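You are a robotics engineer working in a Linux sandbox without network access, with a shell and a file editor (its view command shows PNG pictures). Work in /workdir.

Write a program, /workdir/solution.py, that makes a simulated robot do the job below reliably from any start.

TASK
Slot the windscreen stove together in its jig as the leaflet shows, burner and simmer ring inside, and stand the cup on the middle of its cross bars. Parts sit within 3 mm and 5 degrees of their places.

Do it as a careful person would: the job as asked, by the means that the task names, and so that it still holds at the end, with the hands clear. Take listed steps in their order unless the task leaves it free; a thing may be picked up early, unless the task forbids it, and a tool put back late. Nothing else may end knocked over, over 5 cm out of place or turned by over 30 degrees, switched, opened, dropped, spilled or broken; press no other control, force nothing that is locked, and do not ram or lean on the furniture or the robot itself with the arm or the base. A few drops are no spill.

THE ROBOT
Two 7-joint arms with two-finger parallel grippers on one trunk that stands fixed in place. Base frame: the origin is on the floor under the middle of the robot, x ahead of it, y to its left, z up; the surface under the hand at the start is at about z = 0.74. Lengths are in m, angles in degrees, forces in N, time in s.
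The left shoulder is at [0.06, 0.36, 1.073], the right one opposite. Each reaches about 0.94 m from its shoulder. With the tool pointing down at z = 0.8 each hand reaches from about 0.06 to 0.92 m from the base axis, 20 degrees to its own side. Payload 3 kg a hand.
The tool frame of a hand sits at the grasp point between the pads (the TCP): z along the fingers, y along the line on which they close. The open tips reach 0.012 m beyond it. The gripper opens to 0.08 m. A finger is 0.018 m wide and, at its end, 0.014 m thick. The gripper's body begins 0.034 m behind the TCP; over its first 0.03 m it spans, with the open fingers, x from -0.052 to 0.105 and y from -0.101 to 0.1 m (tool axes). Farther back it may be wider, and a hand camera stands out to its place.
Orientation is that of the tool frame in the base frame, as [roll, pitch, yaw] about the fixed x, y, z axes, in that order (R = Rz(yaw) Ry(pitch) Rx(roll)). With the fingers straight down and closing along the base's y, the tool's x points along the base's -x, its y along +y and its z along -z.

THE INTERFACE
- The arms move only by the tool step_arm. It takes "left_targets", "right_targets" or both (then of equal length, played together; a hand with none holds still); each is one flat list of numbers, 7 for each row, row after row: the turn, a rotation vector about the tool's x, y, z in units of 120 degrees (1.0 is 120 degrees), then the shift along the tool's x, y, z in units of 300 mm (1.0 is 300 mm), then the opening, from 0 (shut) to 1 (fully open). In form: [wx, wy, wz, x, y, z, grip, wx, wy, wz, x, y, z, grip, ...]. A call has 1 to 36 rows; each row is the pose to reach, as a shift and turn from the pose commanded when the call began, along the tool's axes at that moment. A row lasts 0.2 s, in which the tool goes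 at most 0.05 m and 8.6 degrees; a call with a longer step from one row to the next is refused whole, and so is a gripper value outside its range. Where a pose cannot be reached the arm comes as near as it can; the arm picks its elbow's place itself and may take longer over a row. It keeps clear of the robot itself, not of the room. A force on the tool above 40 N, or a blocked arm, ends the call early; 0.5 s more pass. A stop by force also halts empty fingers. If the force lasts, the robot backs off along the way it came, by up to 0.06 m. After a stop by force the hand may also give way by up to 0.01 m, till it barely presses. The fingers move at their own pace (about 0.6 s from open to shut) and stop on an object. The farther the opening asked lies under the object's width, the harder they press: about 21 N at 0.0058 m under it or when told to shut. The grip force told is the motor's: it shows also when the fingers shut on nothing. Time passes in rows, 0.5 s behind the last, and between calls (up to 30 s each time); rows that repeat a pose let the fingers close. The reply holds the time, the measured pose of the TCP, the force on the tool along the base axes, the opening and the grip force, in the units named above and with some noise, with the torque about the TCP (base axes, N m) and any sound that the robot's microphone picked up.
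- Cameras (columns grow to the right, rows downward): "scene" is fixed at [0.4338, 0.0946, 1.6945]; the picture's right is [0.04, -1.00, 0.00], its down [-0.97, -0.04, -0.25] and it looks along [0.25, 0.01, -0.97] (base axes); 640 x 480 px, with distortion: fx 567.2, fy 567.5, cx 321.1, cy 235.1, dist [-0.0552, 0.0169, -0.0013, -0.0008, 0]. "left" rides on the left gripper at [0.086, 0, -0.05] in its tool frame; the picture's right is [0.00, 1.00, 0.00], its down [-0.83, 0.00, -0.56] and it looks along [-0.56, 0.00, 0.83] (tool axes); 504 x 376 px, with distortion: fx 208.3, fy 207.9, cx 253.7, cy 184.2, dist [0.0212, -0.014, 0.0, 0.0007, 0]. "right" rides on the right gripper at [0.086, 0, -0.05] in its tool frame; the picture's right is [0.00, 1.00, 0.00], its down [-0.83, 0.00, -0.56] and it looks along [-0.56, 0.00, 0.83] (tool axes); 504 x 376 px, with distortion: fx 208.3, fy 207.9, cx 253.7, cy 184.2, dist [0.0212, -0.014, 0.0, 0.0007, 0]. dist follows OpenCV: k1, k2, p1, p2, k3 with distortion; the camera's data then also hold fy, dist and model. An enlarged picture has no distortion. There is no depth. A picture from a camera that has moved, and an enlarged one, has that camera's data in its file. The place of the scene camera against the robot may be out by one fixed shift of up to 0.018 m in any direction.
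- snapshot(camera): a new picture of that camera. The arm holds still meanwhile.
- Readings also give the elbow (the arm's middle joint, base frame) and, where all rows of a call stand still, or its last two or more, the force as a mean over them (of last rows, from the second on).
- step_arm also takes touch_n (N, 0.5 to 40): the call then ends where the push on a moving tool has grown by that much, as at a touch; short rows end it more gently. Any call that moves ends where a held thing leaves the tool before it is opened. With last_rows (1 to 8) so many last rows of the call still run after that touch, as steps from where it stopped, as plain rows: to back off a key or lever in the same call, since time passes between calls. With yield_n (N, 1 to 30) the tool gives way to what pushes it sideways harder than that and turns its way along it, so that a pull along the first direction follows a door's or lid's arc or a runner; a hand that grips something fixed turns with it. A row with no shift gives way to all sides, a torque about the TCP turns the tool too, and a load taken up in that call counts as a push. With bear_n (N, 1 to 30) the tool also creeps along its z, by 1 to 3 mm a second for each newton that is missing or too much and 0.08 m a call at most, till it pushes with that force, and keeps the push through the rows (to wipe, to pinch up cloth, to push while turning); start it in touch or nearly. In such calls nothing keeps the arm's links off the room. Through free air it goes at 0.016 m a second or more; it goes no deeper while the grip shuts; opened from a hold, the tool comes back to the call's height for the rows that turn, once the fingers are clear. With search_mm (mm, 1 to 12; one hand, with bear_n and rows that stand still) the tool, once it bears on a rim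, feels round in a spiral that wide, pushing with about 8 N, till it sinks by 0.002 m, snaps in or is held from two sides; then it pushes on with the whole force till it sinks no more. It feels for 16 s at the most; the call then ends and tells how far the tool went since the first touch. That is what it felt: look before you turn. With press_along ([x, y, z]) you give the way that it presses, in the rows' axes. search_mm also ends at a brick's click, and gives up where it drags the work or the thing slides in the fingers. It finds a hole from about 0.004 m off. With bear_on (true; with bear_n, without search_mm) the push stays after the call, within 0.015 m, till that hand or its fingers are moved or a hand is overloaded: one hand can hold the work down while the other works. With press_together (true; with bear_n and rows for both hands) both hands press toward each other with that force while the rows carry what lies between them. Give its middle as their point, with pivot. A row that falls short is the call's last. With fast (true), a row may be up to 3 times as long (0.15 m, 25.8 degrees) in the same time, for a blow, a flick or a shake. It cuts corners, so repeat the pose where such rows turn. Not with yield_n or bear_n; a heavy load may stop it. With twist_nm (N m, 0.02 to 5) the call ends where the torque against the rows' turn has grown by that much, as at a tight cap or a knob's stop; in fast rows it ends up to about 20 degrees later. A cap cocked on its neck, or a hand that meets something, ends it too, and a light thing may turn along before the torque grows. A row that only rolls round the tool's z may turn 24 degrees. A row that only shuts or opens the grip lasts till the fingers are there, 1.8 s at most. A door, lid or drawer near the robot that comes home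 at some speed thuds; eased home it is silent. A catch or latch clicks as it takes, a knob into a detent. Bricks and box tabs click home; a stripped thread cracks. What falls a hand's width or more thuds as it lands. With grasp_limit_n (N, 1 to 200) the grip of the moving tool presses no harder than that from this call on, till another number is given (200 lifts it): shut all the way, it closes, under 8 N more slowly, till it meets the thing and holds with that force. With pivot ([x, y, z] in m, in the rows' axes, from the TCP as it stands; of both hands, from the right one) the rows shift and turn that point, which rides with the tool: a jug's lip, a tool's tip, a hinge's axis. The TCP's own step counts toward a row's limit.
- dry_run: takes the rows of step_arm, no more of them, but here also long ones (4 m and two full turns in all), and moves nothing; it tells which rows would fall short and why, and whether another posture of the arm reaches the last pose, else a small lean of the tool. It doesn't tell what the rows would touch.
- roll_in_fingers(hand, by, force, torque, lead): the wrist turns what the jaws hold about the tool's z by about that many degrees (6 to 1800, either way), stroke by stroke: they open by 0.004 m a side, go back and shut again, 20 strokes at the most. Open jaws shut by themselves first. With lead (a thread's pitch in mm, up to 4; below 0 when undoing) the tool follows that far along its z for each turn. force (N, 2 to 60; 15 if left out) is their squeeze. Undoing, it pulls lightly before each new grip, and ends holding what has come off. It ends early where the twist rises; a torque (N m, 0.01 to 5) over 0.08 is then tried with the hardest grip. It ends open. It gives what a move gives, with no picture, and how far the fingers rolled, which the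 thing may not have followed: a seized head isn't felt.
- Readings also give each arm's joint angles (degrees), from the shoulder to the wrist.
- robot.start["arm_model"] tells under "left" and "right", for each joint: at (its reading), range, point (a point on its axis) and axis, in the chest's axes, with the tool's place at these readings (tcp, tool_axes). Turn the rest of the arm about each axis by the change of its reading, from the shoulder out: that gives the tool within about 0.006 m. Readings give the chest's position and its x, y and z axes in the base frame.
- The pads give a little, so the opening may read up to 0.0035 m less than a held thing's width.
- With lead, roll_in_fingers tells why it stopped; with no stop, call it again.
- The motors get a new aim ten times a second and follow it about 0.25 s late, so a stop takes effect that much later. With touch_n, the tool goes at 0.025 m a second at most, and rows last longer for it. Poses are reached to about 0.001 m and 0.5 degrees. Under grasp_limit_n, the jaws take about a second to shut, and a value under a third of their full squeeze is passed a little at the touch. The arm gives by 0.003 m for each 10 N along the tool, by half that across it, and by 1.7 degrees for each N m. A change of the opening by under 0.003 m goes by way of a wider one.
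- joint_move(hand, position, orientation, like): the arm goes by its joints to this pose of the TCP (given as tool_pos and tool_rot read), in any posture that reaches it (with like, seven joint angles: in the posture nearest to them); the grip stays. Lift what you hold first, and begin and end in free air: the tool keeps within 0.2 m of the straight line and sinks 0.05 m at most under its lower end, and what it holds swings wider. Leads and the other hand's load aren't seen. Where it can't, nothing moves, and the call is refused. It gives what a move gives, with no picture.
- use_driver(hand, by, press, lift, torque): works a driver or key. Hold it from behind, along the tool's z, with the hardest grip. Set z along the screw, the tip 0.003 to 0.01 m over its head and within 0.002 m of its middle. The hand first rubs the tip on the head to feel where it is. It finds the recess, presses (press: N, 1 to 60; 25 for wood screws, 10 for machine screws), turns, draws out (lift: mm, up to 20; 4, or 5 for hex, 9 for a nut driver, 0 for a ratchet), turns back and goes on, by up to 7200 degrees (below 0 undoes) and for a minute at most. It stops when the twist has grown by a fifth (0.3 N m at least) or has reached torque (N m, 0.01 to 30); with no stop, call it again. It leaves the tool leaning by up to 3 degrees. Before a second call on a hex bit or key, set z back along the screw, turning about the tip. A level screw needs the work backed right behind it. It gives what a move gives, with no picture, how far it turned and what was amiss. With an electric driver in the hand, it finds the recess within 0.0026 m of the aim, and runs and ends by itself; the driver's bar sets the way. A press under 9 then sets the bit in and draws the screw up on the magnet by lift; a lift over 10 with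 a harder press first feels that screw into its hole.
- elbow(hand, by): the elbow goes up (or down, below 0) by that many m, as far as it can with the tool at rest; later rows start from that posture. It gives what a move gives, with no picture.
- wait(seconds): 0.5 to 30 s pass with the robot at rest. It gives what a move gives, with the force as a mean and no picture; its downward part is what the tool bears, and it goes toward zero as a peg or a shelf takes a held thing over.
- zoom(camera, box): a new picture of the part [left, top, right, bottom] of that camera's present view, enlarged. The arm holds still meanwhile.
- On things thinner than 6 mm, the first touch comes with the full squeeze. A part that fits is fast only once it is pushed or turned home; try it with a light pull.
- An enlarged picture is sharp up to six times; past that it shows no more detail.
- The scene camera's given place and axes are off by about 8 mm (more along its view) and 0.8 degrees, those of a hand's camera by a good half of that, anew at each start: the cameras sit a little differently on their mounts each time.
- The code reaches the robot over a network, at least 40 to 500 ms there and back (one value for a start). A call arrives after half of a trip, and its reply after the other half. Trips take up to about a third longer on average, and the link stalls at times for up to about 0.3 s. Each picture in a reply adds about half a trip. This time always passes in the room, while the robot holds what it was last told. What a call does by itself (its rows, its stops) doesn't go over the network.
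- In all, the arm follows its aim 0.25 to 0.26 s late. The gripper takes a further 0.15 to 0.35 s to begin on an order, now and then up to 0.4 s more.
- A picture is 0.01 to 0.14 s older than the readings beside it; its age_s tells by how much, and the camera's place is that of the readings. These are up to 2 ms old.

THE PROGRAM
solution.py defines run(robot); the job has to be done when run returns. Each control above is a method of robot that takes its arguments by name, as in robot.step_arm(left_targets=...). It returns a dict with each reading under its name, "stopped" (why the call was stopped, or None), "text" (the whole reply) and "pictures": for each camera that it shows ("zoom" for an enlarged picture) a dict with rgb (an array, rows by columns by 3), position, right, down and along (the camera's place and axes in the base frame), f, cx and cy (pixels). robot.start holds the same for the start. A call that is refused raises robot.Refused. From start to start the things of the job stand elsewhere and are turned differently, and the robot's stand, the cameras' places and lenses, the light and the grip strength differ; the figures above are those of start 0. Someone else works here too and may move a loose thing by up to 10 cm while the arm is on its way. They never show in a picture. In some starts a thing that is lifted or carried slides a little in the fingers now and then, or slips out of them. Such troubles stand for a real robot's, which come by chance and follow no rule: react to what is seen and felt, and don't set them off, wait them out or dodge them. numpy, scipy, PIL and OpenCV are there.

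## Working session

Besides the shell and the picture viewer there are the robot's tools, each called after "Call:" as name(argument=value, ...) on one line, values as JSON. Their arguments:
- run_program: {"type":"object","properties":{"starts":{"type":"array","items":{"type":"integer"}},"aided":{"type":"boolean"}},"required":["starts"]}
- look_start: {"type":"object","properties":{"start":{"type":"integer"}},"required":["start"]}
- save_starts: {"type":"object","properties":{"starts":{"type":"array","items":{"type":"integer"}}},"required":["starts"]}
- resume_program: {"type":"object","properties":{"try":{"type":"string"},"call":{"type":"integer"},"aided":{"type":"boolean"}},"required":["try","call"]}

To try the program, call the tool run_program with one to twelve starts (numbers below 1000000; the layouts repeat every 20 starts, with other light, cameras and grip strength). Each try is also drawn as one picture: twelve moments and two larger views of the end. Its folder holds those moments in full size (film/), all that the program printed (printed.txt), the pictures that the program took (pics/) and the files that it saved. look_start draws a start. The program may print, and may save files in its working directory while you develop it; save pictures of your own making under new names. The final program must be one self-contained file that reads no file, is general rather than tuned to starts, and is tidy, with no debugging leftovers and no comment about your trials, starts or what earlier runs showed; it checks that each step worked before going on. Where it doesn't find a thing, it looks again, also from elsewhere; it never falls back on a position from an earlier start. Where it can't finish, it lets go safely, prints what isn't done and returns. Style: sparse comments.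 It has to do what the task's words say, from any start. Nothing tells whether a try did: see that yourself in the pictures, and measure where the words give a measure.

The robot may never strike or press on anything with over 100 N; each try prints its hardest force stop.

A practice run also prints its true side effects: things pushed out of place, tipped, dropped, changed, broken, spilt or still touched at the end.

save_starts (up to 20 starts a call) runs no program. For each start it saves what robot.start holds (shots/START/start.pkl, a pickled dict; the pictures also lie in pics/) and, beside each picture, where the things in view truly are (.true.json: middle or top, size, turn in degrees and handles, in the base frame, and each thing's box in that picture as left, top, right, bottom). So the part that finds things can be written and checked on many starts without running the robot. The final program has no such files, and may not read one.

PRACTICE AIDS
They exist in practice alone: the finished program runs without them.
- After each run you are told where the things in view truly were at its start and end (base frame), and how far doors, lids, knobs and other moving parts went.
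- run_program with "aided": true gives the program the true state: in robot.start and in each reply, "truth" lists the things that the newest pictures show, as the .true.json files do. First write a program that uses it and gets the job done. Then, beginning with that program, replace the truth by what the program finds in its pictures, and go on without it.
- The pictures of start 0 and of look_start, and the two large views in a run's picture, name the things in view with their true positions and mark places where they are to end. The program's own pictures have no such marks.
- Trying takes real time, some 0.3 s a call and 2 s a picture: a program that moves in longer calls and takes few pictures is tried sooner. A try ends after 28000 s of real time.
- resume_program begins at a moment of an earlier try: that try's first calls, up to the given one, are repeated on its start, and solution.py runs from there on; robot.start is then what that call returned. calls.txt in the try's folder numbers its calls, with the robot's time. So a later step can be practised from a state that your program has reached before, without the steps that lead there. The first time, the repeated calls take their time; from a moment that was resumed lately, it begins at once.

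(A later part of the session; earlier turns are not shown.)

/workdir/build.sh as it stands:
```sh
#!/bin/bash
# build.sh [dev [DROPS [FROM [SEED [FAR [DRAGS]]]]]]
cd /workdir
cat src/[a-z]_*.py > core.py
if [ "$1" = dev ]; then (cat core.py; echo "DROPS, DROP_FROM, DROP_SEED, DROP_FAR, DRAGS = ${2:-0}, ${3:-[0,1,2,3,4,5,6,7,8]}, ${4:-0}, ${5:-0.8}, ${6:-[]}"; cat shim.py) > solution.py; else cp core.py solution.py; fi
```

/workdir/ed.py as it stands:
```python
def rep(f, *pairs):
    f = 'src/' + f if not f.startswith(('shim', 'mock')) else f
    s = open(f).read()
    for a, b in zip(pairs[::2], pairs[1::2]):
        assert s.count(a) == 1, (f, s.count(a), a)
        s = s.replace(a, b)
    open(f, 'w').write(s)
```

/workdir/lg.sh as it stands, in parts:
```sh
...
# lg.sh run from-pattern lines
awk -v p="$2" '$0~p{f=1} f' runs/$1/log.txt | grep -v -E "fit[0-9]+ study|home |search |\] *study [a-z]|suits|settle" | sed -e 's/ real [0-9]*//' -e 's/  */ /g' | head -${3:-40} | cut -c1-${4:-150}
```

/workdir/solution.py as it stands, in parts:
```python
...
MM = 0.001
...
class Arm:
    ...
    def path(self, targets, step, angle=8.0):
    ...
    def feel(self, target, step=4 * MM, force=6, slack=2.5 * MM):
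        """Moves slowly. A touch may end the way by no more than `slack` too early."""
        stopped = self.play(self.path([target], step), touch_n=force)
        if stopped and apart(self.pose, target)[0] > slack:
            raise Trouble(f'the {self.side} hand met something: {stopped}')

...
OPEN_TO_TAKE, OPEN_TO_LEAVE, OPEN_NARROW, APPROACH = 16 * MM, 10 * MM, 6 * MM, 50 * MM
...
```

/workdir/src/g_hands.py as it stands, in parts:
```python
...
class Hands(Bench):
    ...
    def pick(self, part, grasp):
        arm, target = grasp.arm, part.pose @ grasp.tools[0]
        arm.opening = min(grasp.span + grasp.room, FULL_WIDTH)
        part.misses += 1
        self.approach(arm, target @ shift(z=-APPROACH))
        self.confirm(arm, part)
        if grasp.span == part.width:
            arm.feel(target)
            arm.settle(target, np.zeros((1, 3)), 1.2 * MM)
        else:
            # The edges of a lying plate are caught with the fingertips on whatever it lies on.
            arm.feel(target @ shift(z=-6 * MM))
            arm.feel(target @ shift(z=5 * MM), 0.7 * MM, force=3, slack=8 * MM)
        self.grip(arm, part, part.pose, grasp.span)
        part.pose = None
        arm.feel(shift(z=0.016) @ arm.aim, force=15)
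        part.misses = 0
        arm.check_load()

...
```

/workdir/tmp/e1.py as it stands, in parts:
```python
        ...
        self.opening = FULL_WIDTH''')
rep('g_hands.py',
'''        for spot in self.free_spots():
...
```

Call:
run_program(starts=[51,40,41,42,49,50], aided=true)

```text
start 51: the program ran to its end; ended at 488 s after 316 calls; force stops 0; side effects: none; picture: runs/031_start51/film.png
truly, at the start (base frame, m): blue jet burner middle [0.79, 0.264, 0.763], turned 82.0 degrees; brass simmer ring middle [0.648, 0.269, 0.753], turned -19.0 degrees; silver side wall middle [0.755, 0.111, 0.784], turned 0.0 degrees; silver side wall middle [0.755, 0.161, 0.784], turned 0.0 degrees; black end wall middle [0.755, 0.209, 0.784], turned 0.0 degrees; black end wall middle [0.755, -0.131, 0.784], turned 0.0 degrees; brass cross bar middle [0.755, -0.18, 0.764], turned 0.0 degrees; red cross bar middle [0.755, -0.23, 0.764], turned 0.0 degrees; orange banded cup middle [0.633, 0.104, 0.783], turned 20.0 degrees; stove floor plate middle [0.695, -0.01, 0.76], turned -90.0 degrees; slot stove project board middle [0.695, -0.01, 0.752], turned -90.0 degrees; red lead middle [0.634, 0.41, 0.743]; red plug middle [0.752, 0.38, 0.746], turned -90.0 degrees; red plug middle [0.752, 0.44, 0.746], turned -90.0 degrees; grey lead middle [0.634, 0.55, 0.742]; grey plug middle [0.751, 0.52, 0.745], turned -90.0 degrees
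truly, at the end (base frame, m): blue jet burner middle [0.694, -0.01, 0.77], turned -19.0 degrees; brass simmer ring middle [0.693, -0.01, 0.781], turned 3.0 degrees; silver side wall middle [0.695, -0.056, 0.787], turned 0.0 degrees; silver side wall middle [0.695, 0.036, 0.787], turned 0.0 degrees; black end wall middle [0.65, -0.01, 0.787], turned -90.0 degrees; black end wall middle [0.742, -0.01, 0.787], turned 90.0 degrees; brass cross bar middle [0.695, -0.01, 0.819], turned 90.0 degrees; red cross bar middle [0.695, -0.01, 0.819], turned 0.0 degrees; orange banded cup middle [0.695, -0.01, 0.862], turned 40.0 degrees; red lead middle [0.634, 0.41, 0.743]; grey lead middle [0.634, 0.55, 0.742]

start 40: the program ran to its end; ended at 931 s after 507 calls; force stops 0; side effects: none; picture: runs/031_start40/film.png
truly, at the start (base frame, m): blue jet burner middle [0.785, 0.365, 0.762], turned 92.0 degrees; brass simmer ring middle [0.408, 0.247, 0.746], turned 87.0 degrees; silver side wall middle [0.755, 0.211, 0.784], turned 0.0 degrees; silver side wall middle [0.755, 0.261, 0.784], turned 0.0 degrees; black end wall middle [0.755, 0.309, 0.784], turned 0.0 degrees; black end wall middle [0.755, -0.031, 0.784], turned 0.0 degrees; brass cross bar middle [0.755, -0.08, 0.764], turned 0.0 degrees; red cross bar middle [0.755, -0.13, 0.764], turned 0.0 degrees; orange banded cup middle [0.524, 0.012, 0.777], turned -103.0 degrees; red lead middle [0.634, 0.51, 0.743]; red plug middle [0.752, 0.48, 0.746], turned -90.0 degrees; stove floor plate middle [0.695, 0.09, 0.76], turned -90.0 degrees; slot stove project board middle [0.695, 0.09, 0.752], turned -90.0 degrees; red plug middle [0.752, 0.54, 0.746], turned -90.0 degrees; grey lead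 middle [0.634, 0.65, 0.742]; grey plug middle [0.751, 0.62, 0.745], turned -90.0 degrees
truly, at the end (base frame, m): blue jet burner middle [0.696, 0.09, 0.77], turned -36.0 degrees; brass simmer ring middle [0.695, 0.09, 0.781], turned 118.0 degrees; silver side wall middle [0.695, 0.045, 0.787], turned 0.0 degrees; silver side wall middle [0.695, 0.137, 0.787], turned 0.0 degrees; black end wall middle [0.741, 0.091, 0.787], turned -90.0 degrees; black end wall middle [0.649, 0.091, 0.787], turned 90.0 degrees; brass cross bar middle [0.695, 0.091, 0.819], turned -90.0 degrees; red cross bar middle [0.695, 0.091, 0.819], turned 0.0 degrees; orange banded cup middle [0.696, 0.091, 0.862], turned -83.0 degrees; red lead middle [0.634, 0.51, 0.743]

start 41: the program ran to its end; ended at 1323 s after 681 calls; force stops 0; side effects: none; picture: runs/031_start41/film.png
truly, at the start (base frame, m): blue jet burner middle [0.582, 0.108, 0.761], turned 180.0 degrees; brass simmer ring middle [0.768, 0.362, 0.754], turned -55.0 degrees; silver side wall middle [0.805, 0.211, 0.784], turned 0.0 degrees; silver side wall middle [0.805, 0.261, 0.784], turned 0.0 degrees; black end wall middle [0.805, 0.309, 0.784], turned 0.0 degrees; black end wall middle [0.805, -0.031, 0.784], turned 0.0 degrees; brass cross bar middle [0.805, -0.08, 0.764], turned 0.0 degrees; red cross bar middle [0.805, -0.13, 0.764], turned 0.0 degrees; orange banded cup middle [0.77, -0.194, 0.777], turned -31.0 degrees; red lead middle [0.684, 0.51, 0.743]; red plug middle [0.802, 0.48, 0.746], turned -90.0 degrees; red plug middle [0.802, 0.54, 0.746], turned -90.0 degrees; grey lead middle [0.684, 0.65, 0.742]; stove floor plate middle [0.745, 0.09, 0.76], turned -90.0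 degrees; slot stove project board middle [0.745, 0.09, 0.752], turned -90.0 degrees; grey plug middle [0.801, 0.62, 0.745], turned -90.0 degrees
truly, at the end (base frame, m): blue jet burner middle [0.744, 0.09, 0.77], turned 112.0 degrees; brass simmer ring middle [0.743, 0.09, 0.781], turned -33.0 degrees; silver side wall middle [0.746, 0.044, 0.787], turned 0.0 degrees; silver side wall middle [0.746, 0.136, 0.787], turned 0.0 degrees; black end wall middle [0.793, 0.09, 0.787], turned -90.0 degrees; black end wall middle [0.701, 0.09, 0.787], turned 90.0 degrees; brass cross bar middle [0.746, 0.09, 0.819], turned 90.0 degrees; red cross bar middle [0.747, 0.09, 0.819], turned 0.0 degrees; orange banded cup middle [0.746, 0.09, 0.862], turned 17.0 degrees

start 42: the program ran to its end; ended at 1683 s after 798 calls; force stops 0; side effects: none; picture: runs/031_start42/film.png
truly, at the start (base frame, m): blue jet burner middle [0.851, -0.028, 0.762], turned -84.0 degrees; brass simmer ring middle [0.546, 0.065, 0.755], turned -1.0 degrees; silver side wall middle [0.755, 0.161, 0.784], turned 0.0 degrees; silver side wall middle [0.755, 0.211, 0.784], turned 0.0 degrees; black end wall middle [0.755, 0.259, 0.784], turned 0.0 degrees; black end wall middle [0.755, -0.081, 0.784], turned 0.0 degrees; brass cross bar middle [0.755, -0.13, 0.764], turned 0.0 degrees; red cross bar middle [0.755, -0.18, 0.764], turned 0.0 degrees; orange banded cup middle [0.744, -0.243, 0.778], turned 24.0 degrees; red lead middle [0.634, 0.46, 0.743]; red plug middle [0.752, 0.43, 0.746], turned -90.0 degrees; stove floor plate middle [0.695, 0.04, 0.76], turned -90.0 degrees; slot stove project board middle [0.695, 0.04, 0.752], turned -90.0 degrees;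 red plug middle [0.752, 0.49, 0.746], turned -90.0 degrees; grey lead middle [0.634, 0.6, 0.742]; grey plug middle [0.751, 0.57, 0.745], turned -90.0 degrees
truly, at the end (base frame, m): blue jet burner middle [0.694, 0.04, 0.77], turned -130.0 degrees; brass simmer ring middle [0.694, 0.04, 0.781], turned -62.0 degrees; silver side wall middle [0.697, -0.007, 0.787], turned 0.0 degrees; silver side wall middle [0.708, 0.085, 0.788], turned 0.0 degrees; black end wall middle [0.749, 0.039, 0.787], turned -96.0 degrees; black end wall middle [0.657, 0.039, 0.787], turned 84.0 degrees; brass cross bar middle [0.732, 0.037, 0.789], turned -100.0 degrees; red cross bar middle [0.755, -0.18, 0.764], turned 0.0 degrees; orange banded cup middle [0.744, -0.243, 0.778], turned 25.0 degrees; red lead middle [0.634, 0.46, 0.743]; grey lead middle [0.634, 0.6, 0.742]
Stopped because there is no way to take the brass cross bar. Not in place: brass cross bar, red cross bar, cup

start 49: the program ran to its end; ended at 798 s after 478 calls; force stops 0; side effects: none; picture: runs/031_start49/film.png
truly, at the start (base frame, m): blue jet burner middle [0.775, 0.012, 0.767], turned -89.0 degrees; brass simmer ring middle [0.576, 0.413, 0.748], turned 129.0 degrees; silver side wall middle [0.705, 0.161, 0.784], turned 0.0 degrees; silver side wall middle [0.705, 0.211, 0.784], turned 0.0 degrees; black end wall middle [0.705, 0.259, 0.784], turned 0.0 degrees; black end wall middle [0.705, -0.081, 0.784], turned 0.0 degrees; brass cross bar middle [0.705, -0.13, 0.764], turned 0.0 degrees; red cross bar middle [0.705, -0.18, 0.764], turned 0.0 degrees; orange banded cup middle [0.475, -0.008, 0.771], turned 49.0 degrees; red lead middle [0.584, 0.46, 0.743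]; red plug middle [0.702, 0.43, 0.746], turned -90.0 degrees; red plug middle [0.702, 0.49, 0.746], turned -90.0 degrees; stove floor plate middle [0.645, 0.04, 0.76], turned -90.0 degrees; slot stove project board middle [0.645, 0.04, 0.752], turned -90.0 degrees; grey lead middle [0.584, 0.6, 0.742]
truly, at the end (base frame, m): blue jet burner middle [0.644, 0.04, 0.77], turned -80.0 degrees; brass simmer ring middle [0.643, 0.04, 0.781], turned 145.0 degrees; silver side wall middle [0.644, -0.005, 0.787], turned 0.0 degrees; silver side wall middle [0.644, 0.087, 0.787], turned 0.0 degrees; black end wall middle [0.691, 0.041, 0.787], turned -90.0 degrees; black end wall middle [0.599, 0.04, 0.787], turned 90.0 degrees; brass cross bar middle [0.644, 0.041, 0.819], turned 90.0 degrees; red cross bar middle [0.643, 0.041, 0.819], turned 0.0 degrees; orange banded cup middle [0.644, 0.04, 0.862], turned 67.0 degrees; red lead middle [0.584, 0.46, 0.743]; grey lead middle [0.584, 0.6, 0.742]

start 50: the program ran to its end; ended at 2198 s after 963 calls; force stops 0; side effects: none; picture: runs/031_start50/film.png
truly, at the start (base frame, m): blue jet burner middle [0.525, 0.116, 0.767], turned 150.0 degrees; brass simmer ring middle [0.55, 0.293, 0.758], turned -76.0 degrees; silver side wall middle [0.705, 0.161, 0.784], turned 0.0 degrees; silver side wall middle [0.705, 0.211, 0.784], turned 0.0 degrees; black end wall middle [0.705, 0.259, 0.784], turned 0.0 degrees; black end wall middle [0.705, -0.081, 0.784], turned 0.0 degrees; brass cross bar middle [0.705, -0.13, 0.764], turned 0.0 degrees; red cross bar middle [0.705, -0.18, 0.764], turned 0.0 degrees; orange banded cup middle [0.526, -0.116, 0.783], turned -115.0 degrees; stove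 floor plate middle [0.645, 0.04, 0.76], turned -90.0 degrees; slot stove project board middle [0.645, 0.04, 0.752], turned -90.0 degrees; red lead middle [0.584, 0.46, 0.743]; red plug middle [0.702, 0.43, 0.746], turned -90.0 degrees; red plug middle [0.702, 0.49, 0.746], turned -90.0 degrees; windscreen stove leaflet middle [0.914, 0.037, 0.873], turned -92.0 degrees; grey lead middle [0.584, 0.6, 0.742]
truly, at the end (base frame, m): blue jet burner middle [0.641, 0.043, 0.776], turned 111.0 degrees; brass simmer ring middle [0.637, 0.045, 0.786], turned -91.0 degrees; silver side wall middle [0.642, -0.006, 0.787], turned 0.0 degrees; silver side wall middle [0.652, 0.086, 0.788], turned 0.0 degrees; black end wall middle [0.694, 0.039, 0.787], turned -96.0 degrees; black end wall middle [0.601, 0.04, 0.787], turned 84.0 degrees; brass cross bar middle [0.662, 0.032, 0.796], turned 63.0 degrees; red cross bar middle [0.705, -0.18, 0.764], turned 0.0 degrees; orange banded cup middle [0.526, -0.116, 0.783], turned -115.0 degrees; red lead middle [0.584, 0.46, 0.743]; grey lead middle [0.584, 0.6, 0.742]
Traceback (most recent call last):
  File "solution.py", line 1853, in run
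    try: _run(robot)
         ~~~~^^^^^^^
  File "solution.py", line 1709, in run
    job.work()
    ~~~~~~~~^^
  File "solution.py", line 1695, in work
    self.recover(failed, tries[failed])
    ~~~~~~~~~~~~^^^^^^^^^^^^^^^^^^^^^^^
  File "solution.py", line 1847, in _recover2
    if time.time() - _S['t0'] > 2400: raise RuntimeError('time cap')
                                      ^^^^^^^^^^^^^^^^^^^^^^^^^^^^^^
RuntimeError: time cap
```

```bash
cd /workdir; f(){ grep -v -E "fit[0-9]+ |home |search |\] *study|suits|settle|follow_board" runs/$1/log.txt | sed -e 's/ real [0-9]*//' -e 's/  */ /g' | awk '/FORCED/{f=1} f' | grep -v -E "TRUTH (silver|black|blue|brass s)" | cut -c1-140 | head -$2; }; f 031_start42 50; echo; f 031_start50 70
```

```text
[193] FORCED DROP brass cross bar at [28.1 -74.0 129.9 -151.0 90.9 7.6]
[194] TRUTH brass cross bar [27.1 -5.0 46.9] 106 -79.0
[195] TROUBLE forced drop [0.0796, 0.0]
[195] recover brass cross bar t 358.4
[256] build_in brass cross bar t 487.3
[272] choose -> right h-23 lean 57 span 2 n1 tip [-33.0 0.0 -18.0] z [0.9 0.0 0.5] cost 8.5 room 6
[276] step_arm right 13 {'touch_n': 6} F [-0.3, -1.0, -0.4] w 0.0085 t 545.4 ['stopped in row 11 (right hand): touch']
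[276] TRUTH brass cross bar [28.1 -4.0 47.9] 105 -78.0
[276] TROUBLE the right hand met something: stopped in row 11 (right hand): the force on the tool changed by as much as was asked; the comma
[276] recover brass cross bar t 545.4
[278] TRUTH brass cross bar [27.1 -4.0 47.9] 105 -79.0
[298] build_in brass cross bar t 582.1
[314] choose -> right h-22 lean 57 span 2 n1 tip [-33.0 0.0 -18.0] z [0.9 0.0 0.5] cost 8.3 room 6
[318] step_arm right 13 {'touch_n': 6} F [-0.8, -1.8, 0.8] w 0.0084 t 637.8 ['stopped in row 12 (right hand): touch']
[318] TROUBLE the right hand met something: stopped in row 12 (right hand): the force on the tool changed by as much as was asked; the comma
[318] recover brass cross bar t 637.8
[319] TRUTH brass cross bar [28.1 -4.0 47.9] 104 -78.0
[340] build_in brass cross bar t 675.6
[356] choose -> right h-22 lean 57 span 2 n1 tip [-33.0 0.0 -18.0] z [0.9 0.0 0.5] cost 8.4 room 6
[360] step_arm right 13 {'touch_n': 6} F [0.1, -0.2, 2.6] w 0.0073 t 731.0 ['stopped in row 12 (right hand): touch']
[360] TRUTH brass cross bar [29.1 -4.0 47.9] 104 -77.0
[360] TROUBLE the right hand met something: stopped in row 12 (right hand): the force on the tool changed by as much as was asked; the comma
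[360] recover brass cross bar t 731.0
[361] TRUTH brass cross bar [29.1 -4.0 47.9] 105 -77.0
[382] build_in brass cross bar t 767.9
[396] drag brass cross bar t 798.0
[396] TROUBLE there is no way to take the brass cross bar [0.0796, 0.0796]
[396] recover brass cross bar t 798.0
[418] build_in brass cross bar t 844.5
[434] choose -> right h-21 lean 57 span 2 n1 tip [-33.0 0.0 -18.0] z [0.9 0.0 0.5] cost 8.4 room 6
[438] step_arm right 13 {'touch_n': 6} F [0.6, -1.2, 0.6] w 0.0074 t 899.5 ['stopped in row 11 (right hand): touch']
[438] TROUBLE the right hand met something: stopped in row 11 (right hand): the force on the tool changed by as much as was asked; the comma
[438] recover brass cross bar t 899.5
[461] build_in brass cross bar t 940.3
[477] choose -> right h-21 lean 57 span 2 n1 tip [-33.0 0.0 -18.0] z [0.9 0.0 0.5] cost 8.4 room 6
[481] step_arm right 13 {'touch_n': 6} F [-1.7, -1.0, 1.6] w 0.0078 t 999.4 ['stopped in row 12 (right hand): touch']
[481] TROUBLE the right hand met something: stopped in row 12 (right hand): the force on the tool changed by as much as was asked; the comma
[481] recover brass cross bar t 999.4
[503] build_in brass cross bar t 1037.3
[519] choose -> right h-21 lean 57 span 2 n1 tip [-33.0 0.0 -18.0] z [0.9 0.0 0.5] cost 8.4 room 6
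[523] step_arm right 13 {'touch_n': 6} F [0.5, -0.7, 2.1] w 0.0075 t 1095.4 ['stopped in row 11 (right hand): touch']
[523] TROUBLE the right hand met something: stopped in row 11 (right hand): the force on the tool changed by as much as was asked; the comma
[523] recover brass cross bar t 1095.4
[546] build_in brass cross bar t 1134.4
[560] drag brass cross bar t 1164.9
[560] TROUBLE there is no way to take the brass cross bar [0.0796, 0.0794]
[560] recover brass cross bar t 1164.9
[583] build_in brass cross bar t 1234.5
[599] choose -> right h-21 lean 58 span 2 n1 tip [-33.0 0.0 -18.0] z [0.9 0.0 0.5] cost 8.5 room 6
[603] step_arm right 13 {'touch_n': 6} F [0.4, -0.6, 0.9] w 0.0072 t 1290.7 ['stopped in row 11 (right hand): touch']

[230] FORCED DROP brass cross bar at [11.2 -29.7 129.9 109.4 -142.8 -0.6]
[231] TRUTH brass cross bar [15.0 -5.2 46.0] 75 64.0
[232] TROUBLE forced drop [0.0798, 0.0]
[232] recover brass cross bar t 416.8
[283] build_in brass cross bar t 526.2
[299] choose -> right h64 lean 1 span 23 n1 tip [41.0 1.9 -11.4] z [-0.5 -0.8 -0.3] cost 12.2 room 16
[303] step_arm right 16 {'touch_n': 3} F [0.1, 0.3, 0.5] w 0.039 t 592.8 ['stopped in row 16 (right hand): touch']
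[303] TRUTH brass cross bar [16.0 -5.2 46.0] 76 64.0
[304] TRUTH brass cross bar [17.0 -9.2 44.0] 32 63.0
[304] TROUBLE the fingers missed the brass cross bar [0.0798, 0.0013]
[304] recover brass cross bar t 594.6
[305] TRUTH brass cross bar [17.0 -8.2 44.0] 33 63.0
[344] build_in simmer ring t 670.9
[352] choose -> None
[352] drag simmer ring t 689.9
[352] TROUBLE there is no way to take the simmer ring [0.0798, 0.0801]
[352] recover simmer ring t 689.9
[358] build_in simmer ring t 728.5
[366] choose -> None
[366] drag simmer ring t 746.6
[366] TROUBLE there is no way to take the simmer ring [0.0798, 0.0801]
[366] recover simmer ring t 746.6
[389] build_in burner t 819.1
[397] step_arm right 13 {} F [-1.5, 0.7, 0.6] w 0.0801 t 831.4 ["right hand out of reach, approached as far as the arm can: row 5 (row 5: th
[563] TROUBLE the burner was not found [0.0798, 0.0801]
[563] recover burner t 1243.8
[589] build_in burner t 1293.6
[759] TROUBLE the burner was not found [0.0798, 0.0801]
[759] recover burner t 1712.5
[786] build_in burner t 1766.0
[955] TROUBLE the burner was not found [0.0798, 0.0801]
[963] Traceback (most recent call last):
 File "solution.py", line 1853, in run
 try: _run(robot)
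 ~~~~^^^^^^^
 File "solution.py", line 1709, in run
 job.work()
 ~~~~~~~~^^
 File "solution.py", line 1695, in work
 self.recover(failed, tries[failed])
 ~~~~~~~~~~~~^^^^^^^^^^^^^^^^^^^^^^^
 File "solution.py", line 1847, in _recover2
 if time.time() - _S['t0'] > 2400: raise RuntimeError('time cap')
 ^^^^^^^^^^^^^^^^^^^^^^^^^^^^^^
RuntimeError: time cap

[963] END sim 2197.5 setbacks 9 ['burner', 'simmer ring', 'brass cross bar', 'red cross bar', 'cup']
```

```bash
cd /workdir && cat > tmp/e3.py <<'EOF'
import sys; sys.path.insert(0, '.')
from ed import rep
rep('g_hands.py',
'''        if grasp.span == part.width:
            arm.feel(target)
''', '''        if grasp.room == OPEN_NARROW:
            # In a tight place the fingers go only as far as they get.
            arm.feel(target, force=4, slack=12 * MM)
        elif grasp.span == part.width:
            arm.feel(target)
''')
EOF
python3 tmp/e3.py && ./build.sh dev 1 "[6]" 7 2 && sed -i 's/> 2400: raise/> 1500: raise/' shim.py solution.py && f(){ grep -v -E "fit[0-9]+ |home |search |\] *study|suits|settle|follow_board" runs/$1/log.txt | sed -e 's/ real [0-9]*//' -e 's/  */ /g' | awk '/FORCED/{f=1} f' | grep -v -E "TRUTH" | cut -c1-120 | head -$2; }; f 031_start41 45; echo; f 031_start40 30
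```

```text
[207] FORCED DROP brass cross bar at [6.0 -61.2 129.5 -98.0 138.7 11.6]
[209] TROUBLE forced drop [0.0796, 0.0]
[209] recover brass cross bar t 362.3
[236] calibrate -> (True, '[745.0 90.0 753.1 -0.0 -0.0 -0.1]')
[280] build_in brass cross bar t 493.2
[296] choose -> right h86 lean 38 span 2 n1 tip [33.0 -0.0 -6.0] z [-1.0 0.0 -0.3] cost 7.2 room 6
[298] TROUBLE the brass cross bar is no longer where it was [0.0796, 0.0079]
[298] recover brass cross bar t 547.2
[320] build_in brass cross bar t 580.1
[483] TROUBLE the brass cross bar was not found [0.0796, 0.0797]
[483] recover brass cross bar t 941.5
[509] build_in brass cross bar t 983.2
[523] choose -> right h70 lean 35 span 2 n1 tip [-33.0 0.0 -18.0] z [0.9 -0.0 0.5] cost 4.2 room 16
[527] grip -> right width 1.9 of 2.0
[528] hand_over t 1043.0
[530] step_arm right 30 {} F [-0.2, 0.1, 0.8] w 0.0 t 1052.6 ['heard: thud', 'stopped in row 30 (right hand): the held t
[530] TROUBLE the right arm stopped: stopped in row 30 (right hand): the held thing left the tool; the commanded pose is
[530] recover brass cross bar t 1052.6
[563] build_in brass cross bar t 1108.8
[576] choose -> right h66 lean 0 span 24 n1 tip [-30.0 1.2 -12.0] z [0.0 -1.0 -0.0] cost 4.2 room 16
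[581] step_arm right 16 {'touch_n': 3} F [0.5, -0.7, -0.2] w 0.0393 t 1158.7 ['stopped in row 16 (right hand): touch']
[582] grip -> right width 23.1 of 24.0
[583] hand_over t 1162.0
[594] grip -> left width 1.3 of 2.0
[607] step_arm left 16 {'touch_n': 6} F [-1.1, 0.2, 4.0] w 0.0012 t 1207.9 []
[607] lower -> gap -0.75 off [0.6 -0.1 -0.8 -0.0 -0.2 -0.3]
[612] build_in red cross bar t 1212.3
[627] choose -> right h-0 lean 15 span 2 n2 tip [-29.0 0.0 -13.5] z [0.3 0.0 -1.0] cost 3.8 room 16
[632] grip -> right width 1.2 of 2.0
[643] step_arm right 20 {'touch_n': 6} F [-0.3, -1.2, 4.9] w 0.0012 t 1264.7 []
[643] lower -> gap 0.47 off [0.7 0.2 0.5 0.1 -0.2 -0.2]
[648] build_in cup t 1270.0
[654] choose -> left h-54 lean 8 span 59 n2 tip [0.0 0.0 -32.0] z [0.1 -0.1 -1.0] cost 0.7 room 16
[658] grip -> left width 58.8 of 59.2
[668] step_arm left 8 {'touch_n': 6} F [-0.4, -0.4, 0.6] w 0.0588 t 1303.8 ['stopped in row 8 (left hand): touch']
[668] lower -> gap 0.76 off [0.5 0.5 0.8 -0.0 -0.1 0.1]
[681] END sim 1323.1 setbacks 4 []

[186] FORCED DROP brass cross bar at [17.1 -53.5 129.8 -90.2 150.3 5.7]
[188] TROUBLE forced drop [0.0802, 0.0001]
[188] recover brass cross bar t 317.9
[226] build_in brass cross bar t 385.9
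[238] choose -> None
[238] drag brass cross bar t 404.8
[244] step_arm right 31 {'touch_n': 2.5} F [-0.2, 0.8, 1.3] w 0.0 t 430.5 ['stopped in row 24 (right hand): touch']
[245] BEAR t: 434.0 | left_tool_pos: [0.3592, 0.4393, 1.0564] | left_tool_rot: [179.9, 0.0, 160.2] | left_ft_force: [-0.
[245] step_arm right 14 {'bear_n': 3, 'press_along': [0.45399049973954675, 0.0015550989608664467, 0.8910051671081702]} F
[251] choose -> None
[251] drag brass cross bar t 447.1
[256] step_arm left 31 {'touch_n': 2.5} F [-0.3, 0.3, 0.7] w 0.0002 t 464.2 ['stopped in row 24 (left hand): touch']
[257] BEAR t: 466.1 | left_tool_pos: [0.8333, 0.0853, 0.7679] | left_tool_rot: [179.9, -13.9, -0.1] | left_ft_force: [-1
[257] step_arm left 6 {'bear_n': 3, 'press_along': [-0.2402280424772637, -0.001694219010543433, 0.9707150030928161]} F [
[262] choose -> None
[262] drag brass cross bar t 476.2
[263] dry left hand would fall short: row 7, 8, 9, 10, 11, 12, 13, 14, 15, 16 (row 7: joint 7 at its end (1 is at the sh
[269] step_arm left 31 {'touch_n': 2.5} F [-0.3, 0.6, 0.8] w 0.0 t 497.7 ['stopped in row 25 (left hand): touch']
[270] BEAR t: 499.6 | left_tool_pos: [0.831, 0.0837, 0.768] | left_tool_rot: [-180.0, -13.8, 15.3] | left_ft_force: [-0.
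[270] step_arm left 6 {'bear_n': 3, 'press_along': [-0.2402280424772637, -1.249000902703301e-16, 0.9707164815781906]} F 
[275] choose -> None
[275] drag brass cross bar t 510.2
[276] dry left hand would fall short: row 8, 9, 10, 11, 12, 13, 14, 15, 16, 17 (row 8: joint 7 at its end (1 is at the s
[282] step_arm left 31 {'touch_n': 2.5} F [0.6, 0.9, 0.3] w 0.0 t 531.1 ['stopped in row 25 (left hand): touch']
[283] BEAR t: 535.8 | left_tool_pos: [0.8281, 0.1428, 0.768] | left_tool_rot: [-179.8, -14.2, 14.9] | left_ft_force: [0.
[288] TROUBLE there is no way to take the brass cross bar [0.08, 0.0799]
[288] recover brass cross bar t 545.4
[310] build_in brass cross bar t 576.0
[322] choose -> None
[322] drag brass cross bar t 595.1
```

Call:
run_program(starts=[42,52,54,57], aided=true)

```text
start 42: the program ran to its end; ended at 936 s after 496 calls; force stops 0; side effects: none; picture: runs/032_start42/film.png
truly, at the start (base frame, m): blue jet burner middle [0.851, -0.028, 0.762], turned -84.0 degrees; brass simmer ring middle [0.546, 0.065, 0.755], turned -1.0 degrees; silver side wall middle [0.755, 0.161, 0.784], turned 0.0 degrees; silver side wall middle [0.755, 0.211, 0.784], turned 0.0 degrees; black end wall middle [0.755, 0.259, 0.784], turned 0.0 degrees; black end wall middle [0.755, -0.081, 0.784], turned 0.0 degrees; brass cross bar middle [0.755, -0.13, 0.764], turned 0.0 degrees; red cross bar middle [0.755, -0.18, 0.764], turned 0.0 degrees; orange banded cup middle [0.744, -0.243, 0.778], turned 24.0 degrees; red lead middle [0.634, 0.46, 0.743]; red plug middle [0.752, 0.43, 0.746], turned -90.0 degrees; stove floor plate middle [0.695, 0.04, 0.76], turned -90.0 degrees; slot stove project board middle [0.695, 0.04, 0.752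], turned -90.0 degrees; red plug middle [0.752, 0.49, 0.746], turned -90.0 degrees; grey lead middle [0.634, 0.6, 0.742]; grey plug middle [0.751, 0.57, 0.745], turned -90.0 degrees
truly, at the end (base frame, m): blue jet burner middle [0.696, 0.04, 0.77], turned -128.0 degrees; brass simmer ring middle [0.696, 0.04, 0.781], turned -61.0 degrees; silver side wall middle [0.695, -0.005, 0.787], turned 0.0 degrees; silver side wall middle [0.695, 0.087, 0.787], turned 0.0 degrees; black end wall middle [0.741, 0.04, 0.787], turned -90.0 degrees; black end wall middle [0.649, 0.04, 0.787], turned 90.0 degrees; brass cross bar middle [0.695, 0.041, 0.819], turned -90.0 degrees; red cross bar middle [0.695, 0.04, 0.819], turned 0.0 degrees; orange banded cup middle [0.695, 0.039, 0.862], turned -9.0 degrees; red lead middle [0.634, 0.46, 0.743]; grey lead middle [0.634, 0.6, 0.742]

start 52: the program ran to its end; ended at 546 s after 344 calls; force stops 0; side effects: none; picture: runs/032_start52/film.png
truly, at the start (base frame, m): blue jet burner middle [0.526, 0.277, 0.767], turned -6.0 degrees; brass simmer ring middle [0.53, 0.016, 0.758], turned 92.0 degrees; silver side wall middle [0.705, 0.211, 0.784], turned 0.0 degrees; silver side wall middle [0.705, 0.261, 0.784], turned 0.0 degrees; black end wall middle [0.705, 0.309, 0.784], turned 0.0 degrees; black end wall middle [0.705, -0.031, 0.784], turned 0.0 degrees; brass cross bar middle [0.705, -0.08, 0.764], turned 0.0 degrees; red cross bar middle [0.705, -0.13, 0.764], turned 0.0 degrees; orange banded cup middle [0.65, -0.196, 0.777], turned -27.0 degrees; stove floor plate middle [0.645, 0.09, 0.76], turned -90.0 degrees; red lead middle [0.584, 0.51, 0.743]; slot stove project board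 middle [0.645, 0.09, 0.752], turned -90.0 degrees; red plug middle [0.702, 0.48, 0.746], turned -90.0 degrees; yellow match box middle [0.895, -0.325, 0.748], turned -75.0 degrees; windscreen stove leaflet middle [0.919, 0.041, 0.873], turned -91.0 degrees; red plug middle [0.702, 0.54, 0.746], turned -90.0 degrees
truly, at the end (base frame, m): blue jet burner middle [0.646, 0.09, 0.77], turned -50.0 degrees; brass simmer ring middle [0.646, 0.09, 0.781], turned 55.0 degrees; silver side wall middle [0.645, 0.044, 0.787], turned 0.0 degrees; silver side wall middle [0.645, 0.136, 0.787], turned 0.0 degrees; black end wall middle [0.691, 0.09, 0.787], turned -90.0 degrees; black end wall middle [0.598, 0.09, 0.787], turned 90.0 degrees; brass cross bar middle [0.644, 0.09, 0.819], turned -90.0 degrees; red cross bar middle [0.644, 0.09, 0.819], turned 0.0 degrees; orange banded cup middle [0.645, 0.09, 0.862], turned -35.0 degrees; red lead middle [0.584, 0.51, 0.743]; grey lead middle [0.584, 0.65, 0.742]

start 54: the program ran to its end; ended at 627 s after 335 calls; force stops 0; side effects: none; picture: runs/032_start54/film.png
truly, at the start (base frame, m): blue jet burner middle [0.567, 0.062, 0.755], turned 54.0 degrees; brass simmer ring middle [0.667, 0.052, 0.758], turned -95.0 degrees; silver side wall middle [0.805, 0.061, 0.784], turned 0.0 degrees; silver side wall middle [0.805, 0.111, 0.784], turned 0.0 degrees; black end wall middle [0.805, 0.159, 0.784], turned 0.0 degrees; black end wall middle [0.805, -0.181, 0.784], turned 0.0 degrees; brass cross bar middle [0.805, -0.23, 0.764], turned 0.0 degrees; red cross bar middle [0.805, -0.28, 0.764], turned 0.0 degrees; orange banded cup middle [0.686, -0.22, 0.783], turned 126.0 degrees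; red lead middle [0.684, 0.36, 0.743]; red plug middle [0.802, 0.33, 0.746], turned -90.0 degrees; red plug middle [0.802, 0.39, 0.746], turned -90.0 degrees; grey lead middle [0.684, 0.5, 0.742]; grey plug middle [0.801, 0.47, 0.745], turned -90.0 degrees; stove floor plate middle [0.745, -0.06, 0.76], turned -90.0 degrees; slot stove project board middle [0.745, -0.06, 0.752], turned -90.0 degrees
truly, at the end (base frame, m): blue jet burner middle [0.744, -0.06, 0.77], turned 79.0 degrees; brass simmer ring middle [0.744, -0.059, 0.781], turned -111.0 degrees; silver side wall middle [0.746, -0.106, 0.787], turned 0.0 degrees; silver side wall middle [0.745, -0.014, 0.787], turned 0.0 degrees; black end wall middle [0.7, -0.06, 0.787], turned -90.0 degrees; black end wall middle [0.792, -0.06, 0.787], turned 90.0 degrees; brass cross bar middle [0.745, -0.06, 0.819], turned 90.0 degrees; red cross bar middle [0.745, -0.059, 0.819], turned 0.0 degrees; orange banded cup middle [0.745, -0.06, 0.862], turned 102.0 degrees

start 57: the program ran to its end; ended at 1738 s after 737 calls; force stops 0; side effects: none; picture: runs/032_start57/film.png
truly, at the start (base frame, m): blue jet burner middle [0.589, 0.095, 0.762], turned 146.0 degrees; brass simmer ring middle [0.598, 0.007, 0.756], turned 56.0 degrees; silver side wall middle [0.805, 0.161, 0.784], turned 0.0 degrees; silver side wall middle [0.805, 0.211, 0.784], turned 0.0 degrees; black end wall middle [0.805, 0.259, 0.784], turned 0.0 degrees; black end wall middle [0.805, -0.081, 0.784], turned 0.0 degrees; brass cross bar middle [0.805, -0.13, 0.764], turned 0.0 degrees; red cross bar middle [0.805, -0.18, 0.764], turned 0.0 degrees; orange banded cup middle [0.859, -0.246, 0.777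], turned 167.0 degrees; stove floor plate middle [0.745, 0.04, 0.76], turned -90.0 degrees; red lead middle [0.684, 0.46, 0.743]; slot stove project board middle [0.745, 0.04, 0.752], turned -90.0 degrees; red plug middle [0.802, 0.43, 0.746], turned -90.0 degrees
truly, at the end (base frame, m): blue jet burner middle [0.745, 0.04, 0.77], turned 103.0 degrees; brass simmer ring middle [0.744, 0.04, 0.781], turned 3.0 degrees; silver side wall middle [0.745, -0.005, 0.787], turned 0.0 degrees; silver side wall middle [0.745, 0.086, 0.787], turned -1.0 degrees; black end wall middle [0.791, 0.04, 0.787], turned -90.0 degrees; black end wall middle [0.699, 0.041, 0.787], turned 90.0 degrees; brass cross bar middle [0.732, -0.115, 0.753], turned -130.0 degrees; red cross bar middle [0.805, -0.18, 0.764], turned 0.0 degrees; orange banded cup middle [0.859, -0.246, 0.777], turned 167.0 degrees
Traceback (most recent call last):
  File "solution.py", line 1856, in run
    try: _run(robot)
         ~~~~^^^^^^^
  File "solution.py", line 1712, in run
    job.work()
    ~~~~~~~~^^
  File "solution.py", line 1698, in work
    self.recover(failed, tries[failed])
    ~~~~~~~~~~~~^^^^^^^^^^^^^^^^^^^^^^^
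  File "solution.py", line 1850, in _recover2
    if time.time() - _S['t0'] > 1500: raise RuntimeError('time cap')
                                      ^^^^^^^^^^^^^^^^^^^^^^^^^^^^^^
RuntimeError: time cap
```

```bash
cd /workdir; f(){ grep -v -E "fit[0-9]+ |home |search |\] *study|suits|settle|follow_board" runs/$1/log.txt | sed -e 's/ real [0-9]*//' -e 's/  */ /g' | awk '/FORCED/{f=1} f' | grep -v -E "TRUTH (silver|black|blue|brass s)|BEAR" | cut -c1-135 | head -$2; }; f 032_start57 90
```

```text
[196] FORCED DROP brass cross bar at [18.3 -54.9 129.9 -90.0 149.6 5.1]
[197] TRUTH brass cross bar [-12.2 -155.1 0.8] 90 -130.0
[198] TROUBLE forced drop [0.08, 0.0]
[198] recover brass cross bar t 403.9
[259] build_in simmer ring t 528.3
[274] choose -> None
[274] drag simmer ring t 559.9
[274] TROUBLE there is no way to take the simmer ring [0.08, 0.0796]
[274] recover simmer ring t 559.9
[280] build_in simmer ring t 584.0
[288] choose -> None
[288] drag simmer ring t 602.4
[288] TROUBLE there is no way to take the simmer ring [0.08, 0.0796]
[288] recover simmer ring t 602.4
[331] build_in simmer ring t 702.2
[339] choose -> None
[339] drag simmer ring t 721.8
[339] TROUBLE there is no way to take the simmer ring [0.08, 0.0796]
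[339] recover simmer ring t 721.8
[381] build_in simmer ring t 819.8
[382] step_arm left 8 {} F [-0.5, -0.6, 0.3] w 0.08 t 827.5 ['left hand out of reach, approached as far as the arm can: row 5 (row 5: t
[391] choose -> None
[391] drag simmer ring t 843.9
[391] TROUBLE there is no way to take the simmer ring [0.08, 0.0796]
[391] recover simmer ring t 843.9
[435] build_in simmer ring t 945.8
[443] choose -> None
[443] drag simmer ring t 964.9
[443] TROUBLE there is no way to take the simmer ring [0.08, 0.0796]
[443] recover simmer ring t 964.9
[486] build_in simmer ring t 1081.9
[519] choose -> None
[519] drag simmer ring t 1168.1
[519] TROUBLE there is no way to take the simmer ring [0.08, 0.0796]
[519] recover simmer ring t 1168.1
[542] calibrate -> (True, '[745.0 40.0 751.8 0.0 -0.0 -0.1]')
[549] step_arm left 8 {} F [-0.3, 0.3, -0.6] w 0.08 t 1262.5 ['left hand out of reach, approached as far as the arm can: row 4 (row 4: 
[560] build_in burner t 1284.3
[729] TROUBLE the burner was not found [0.08, 0.0796]
[737] Traceback (most recent call last):
 File "solution.py", line 1856, in run
 try: _run(robot)
 ~~~~^^^^^^^
 File "solution.py", line 1712, in run
 job.work()
 ~~~~~~~~^^
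 File "solution.py", line 1698, in work
 self.recover(failed, tries[failed])
 ~~~~~~~~~~~~^^^^^^^^^^^^^^^^^^^^^^^
 File "solution.py", line 1850, in _recover2
 if time.time() - _S['t0'] > 1500: raise RuntimeError('time cap')
 ^^^^^^^^^^^^^^^^^^^^^^^^^^^^^^
RuntimeError: time cap

[737] END sim 1737.3 setbacks 8 ['burner', 'simmer ring', 'brass cross bar', 'red cross bar', 'cup']
```

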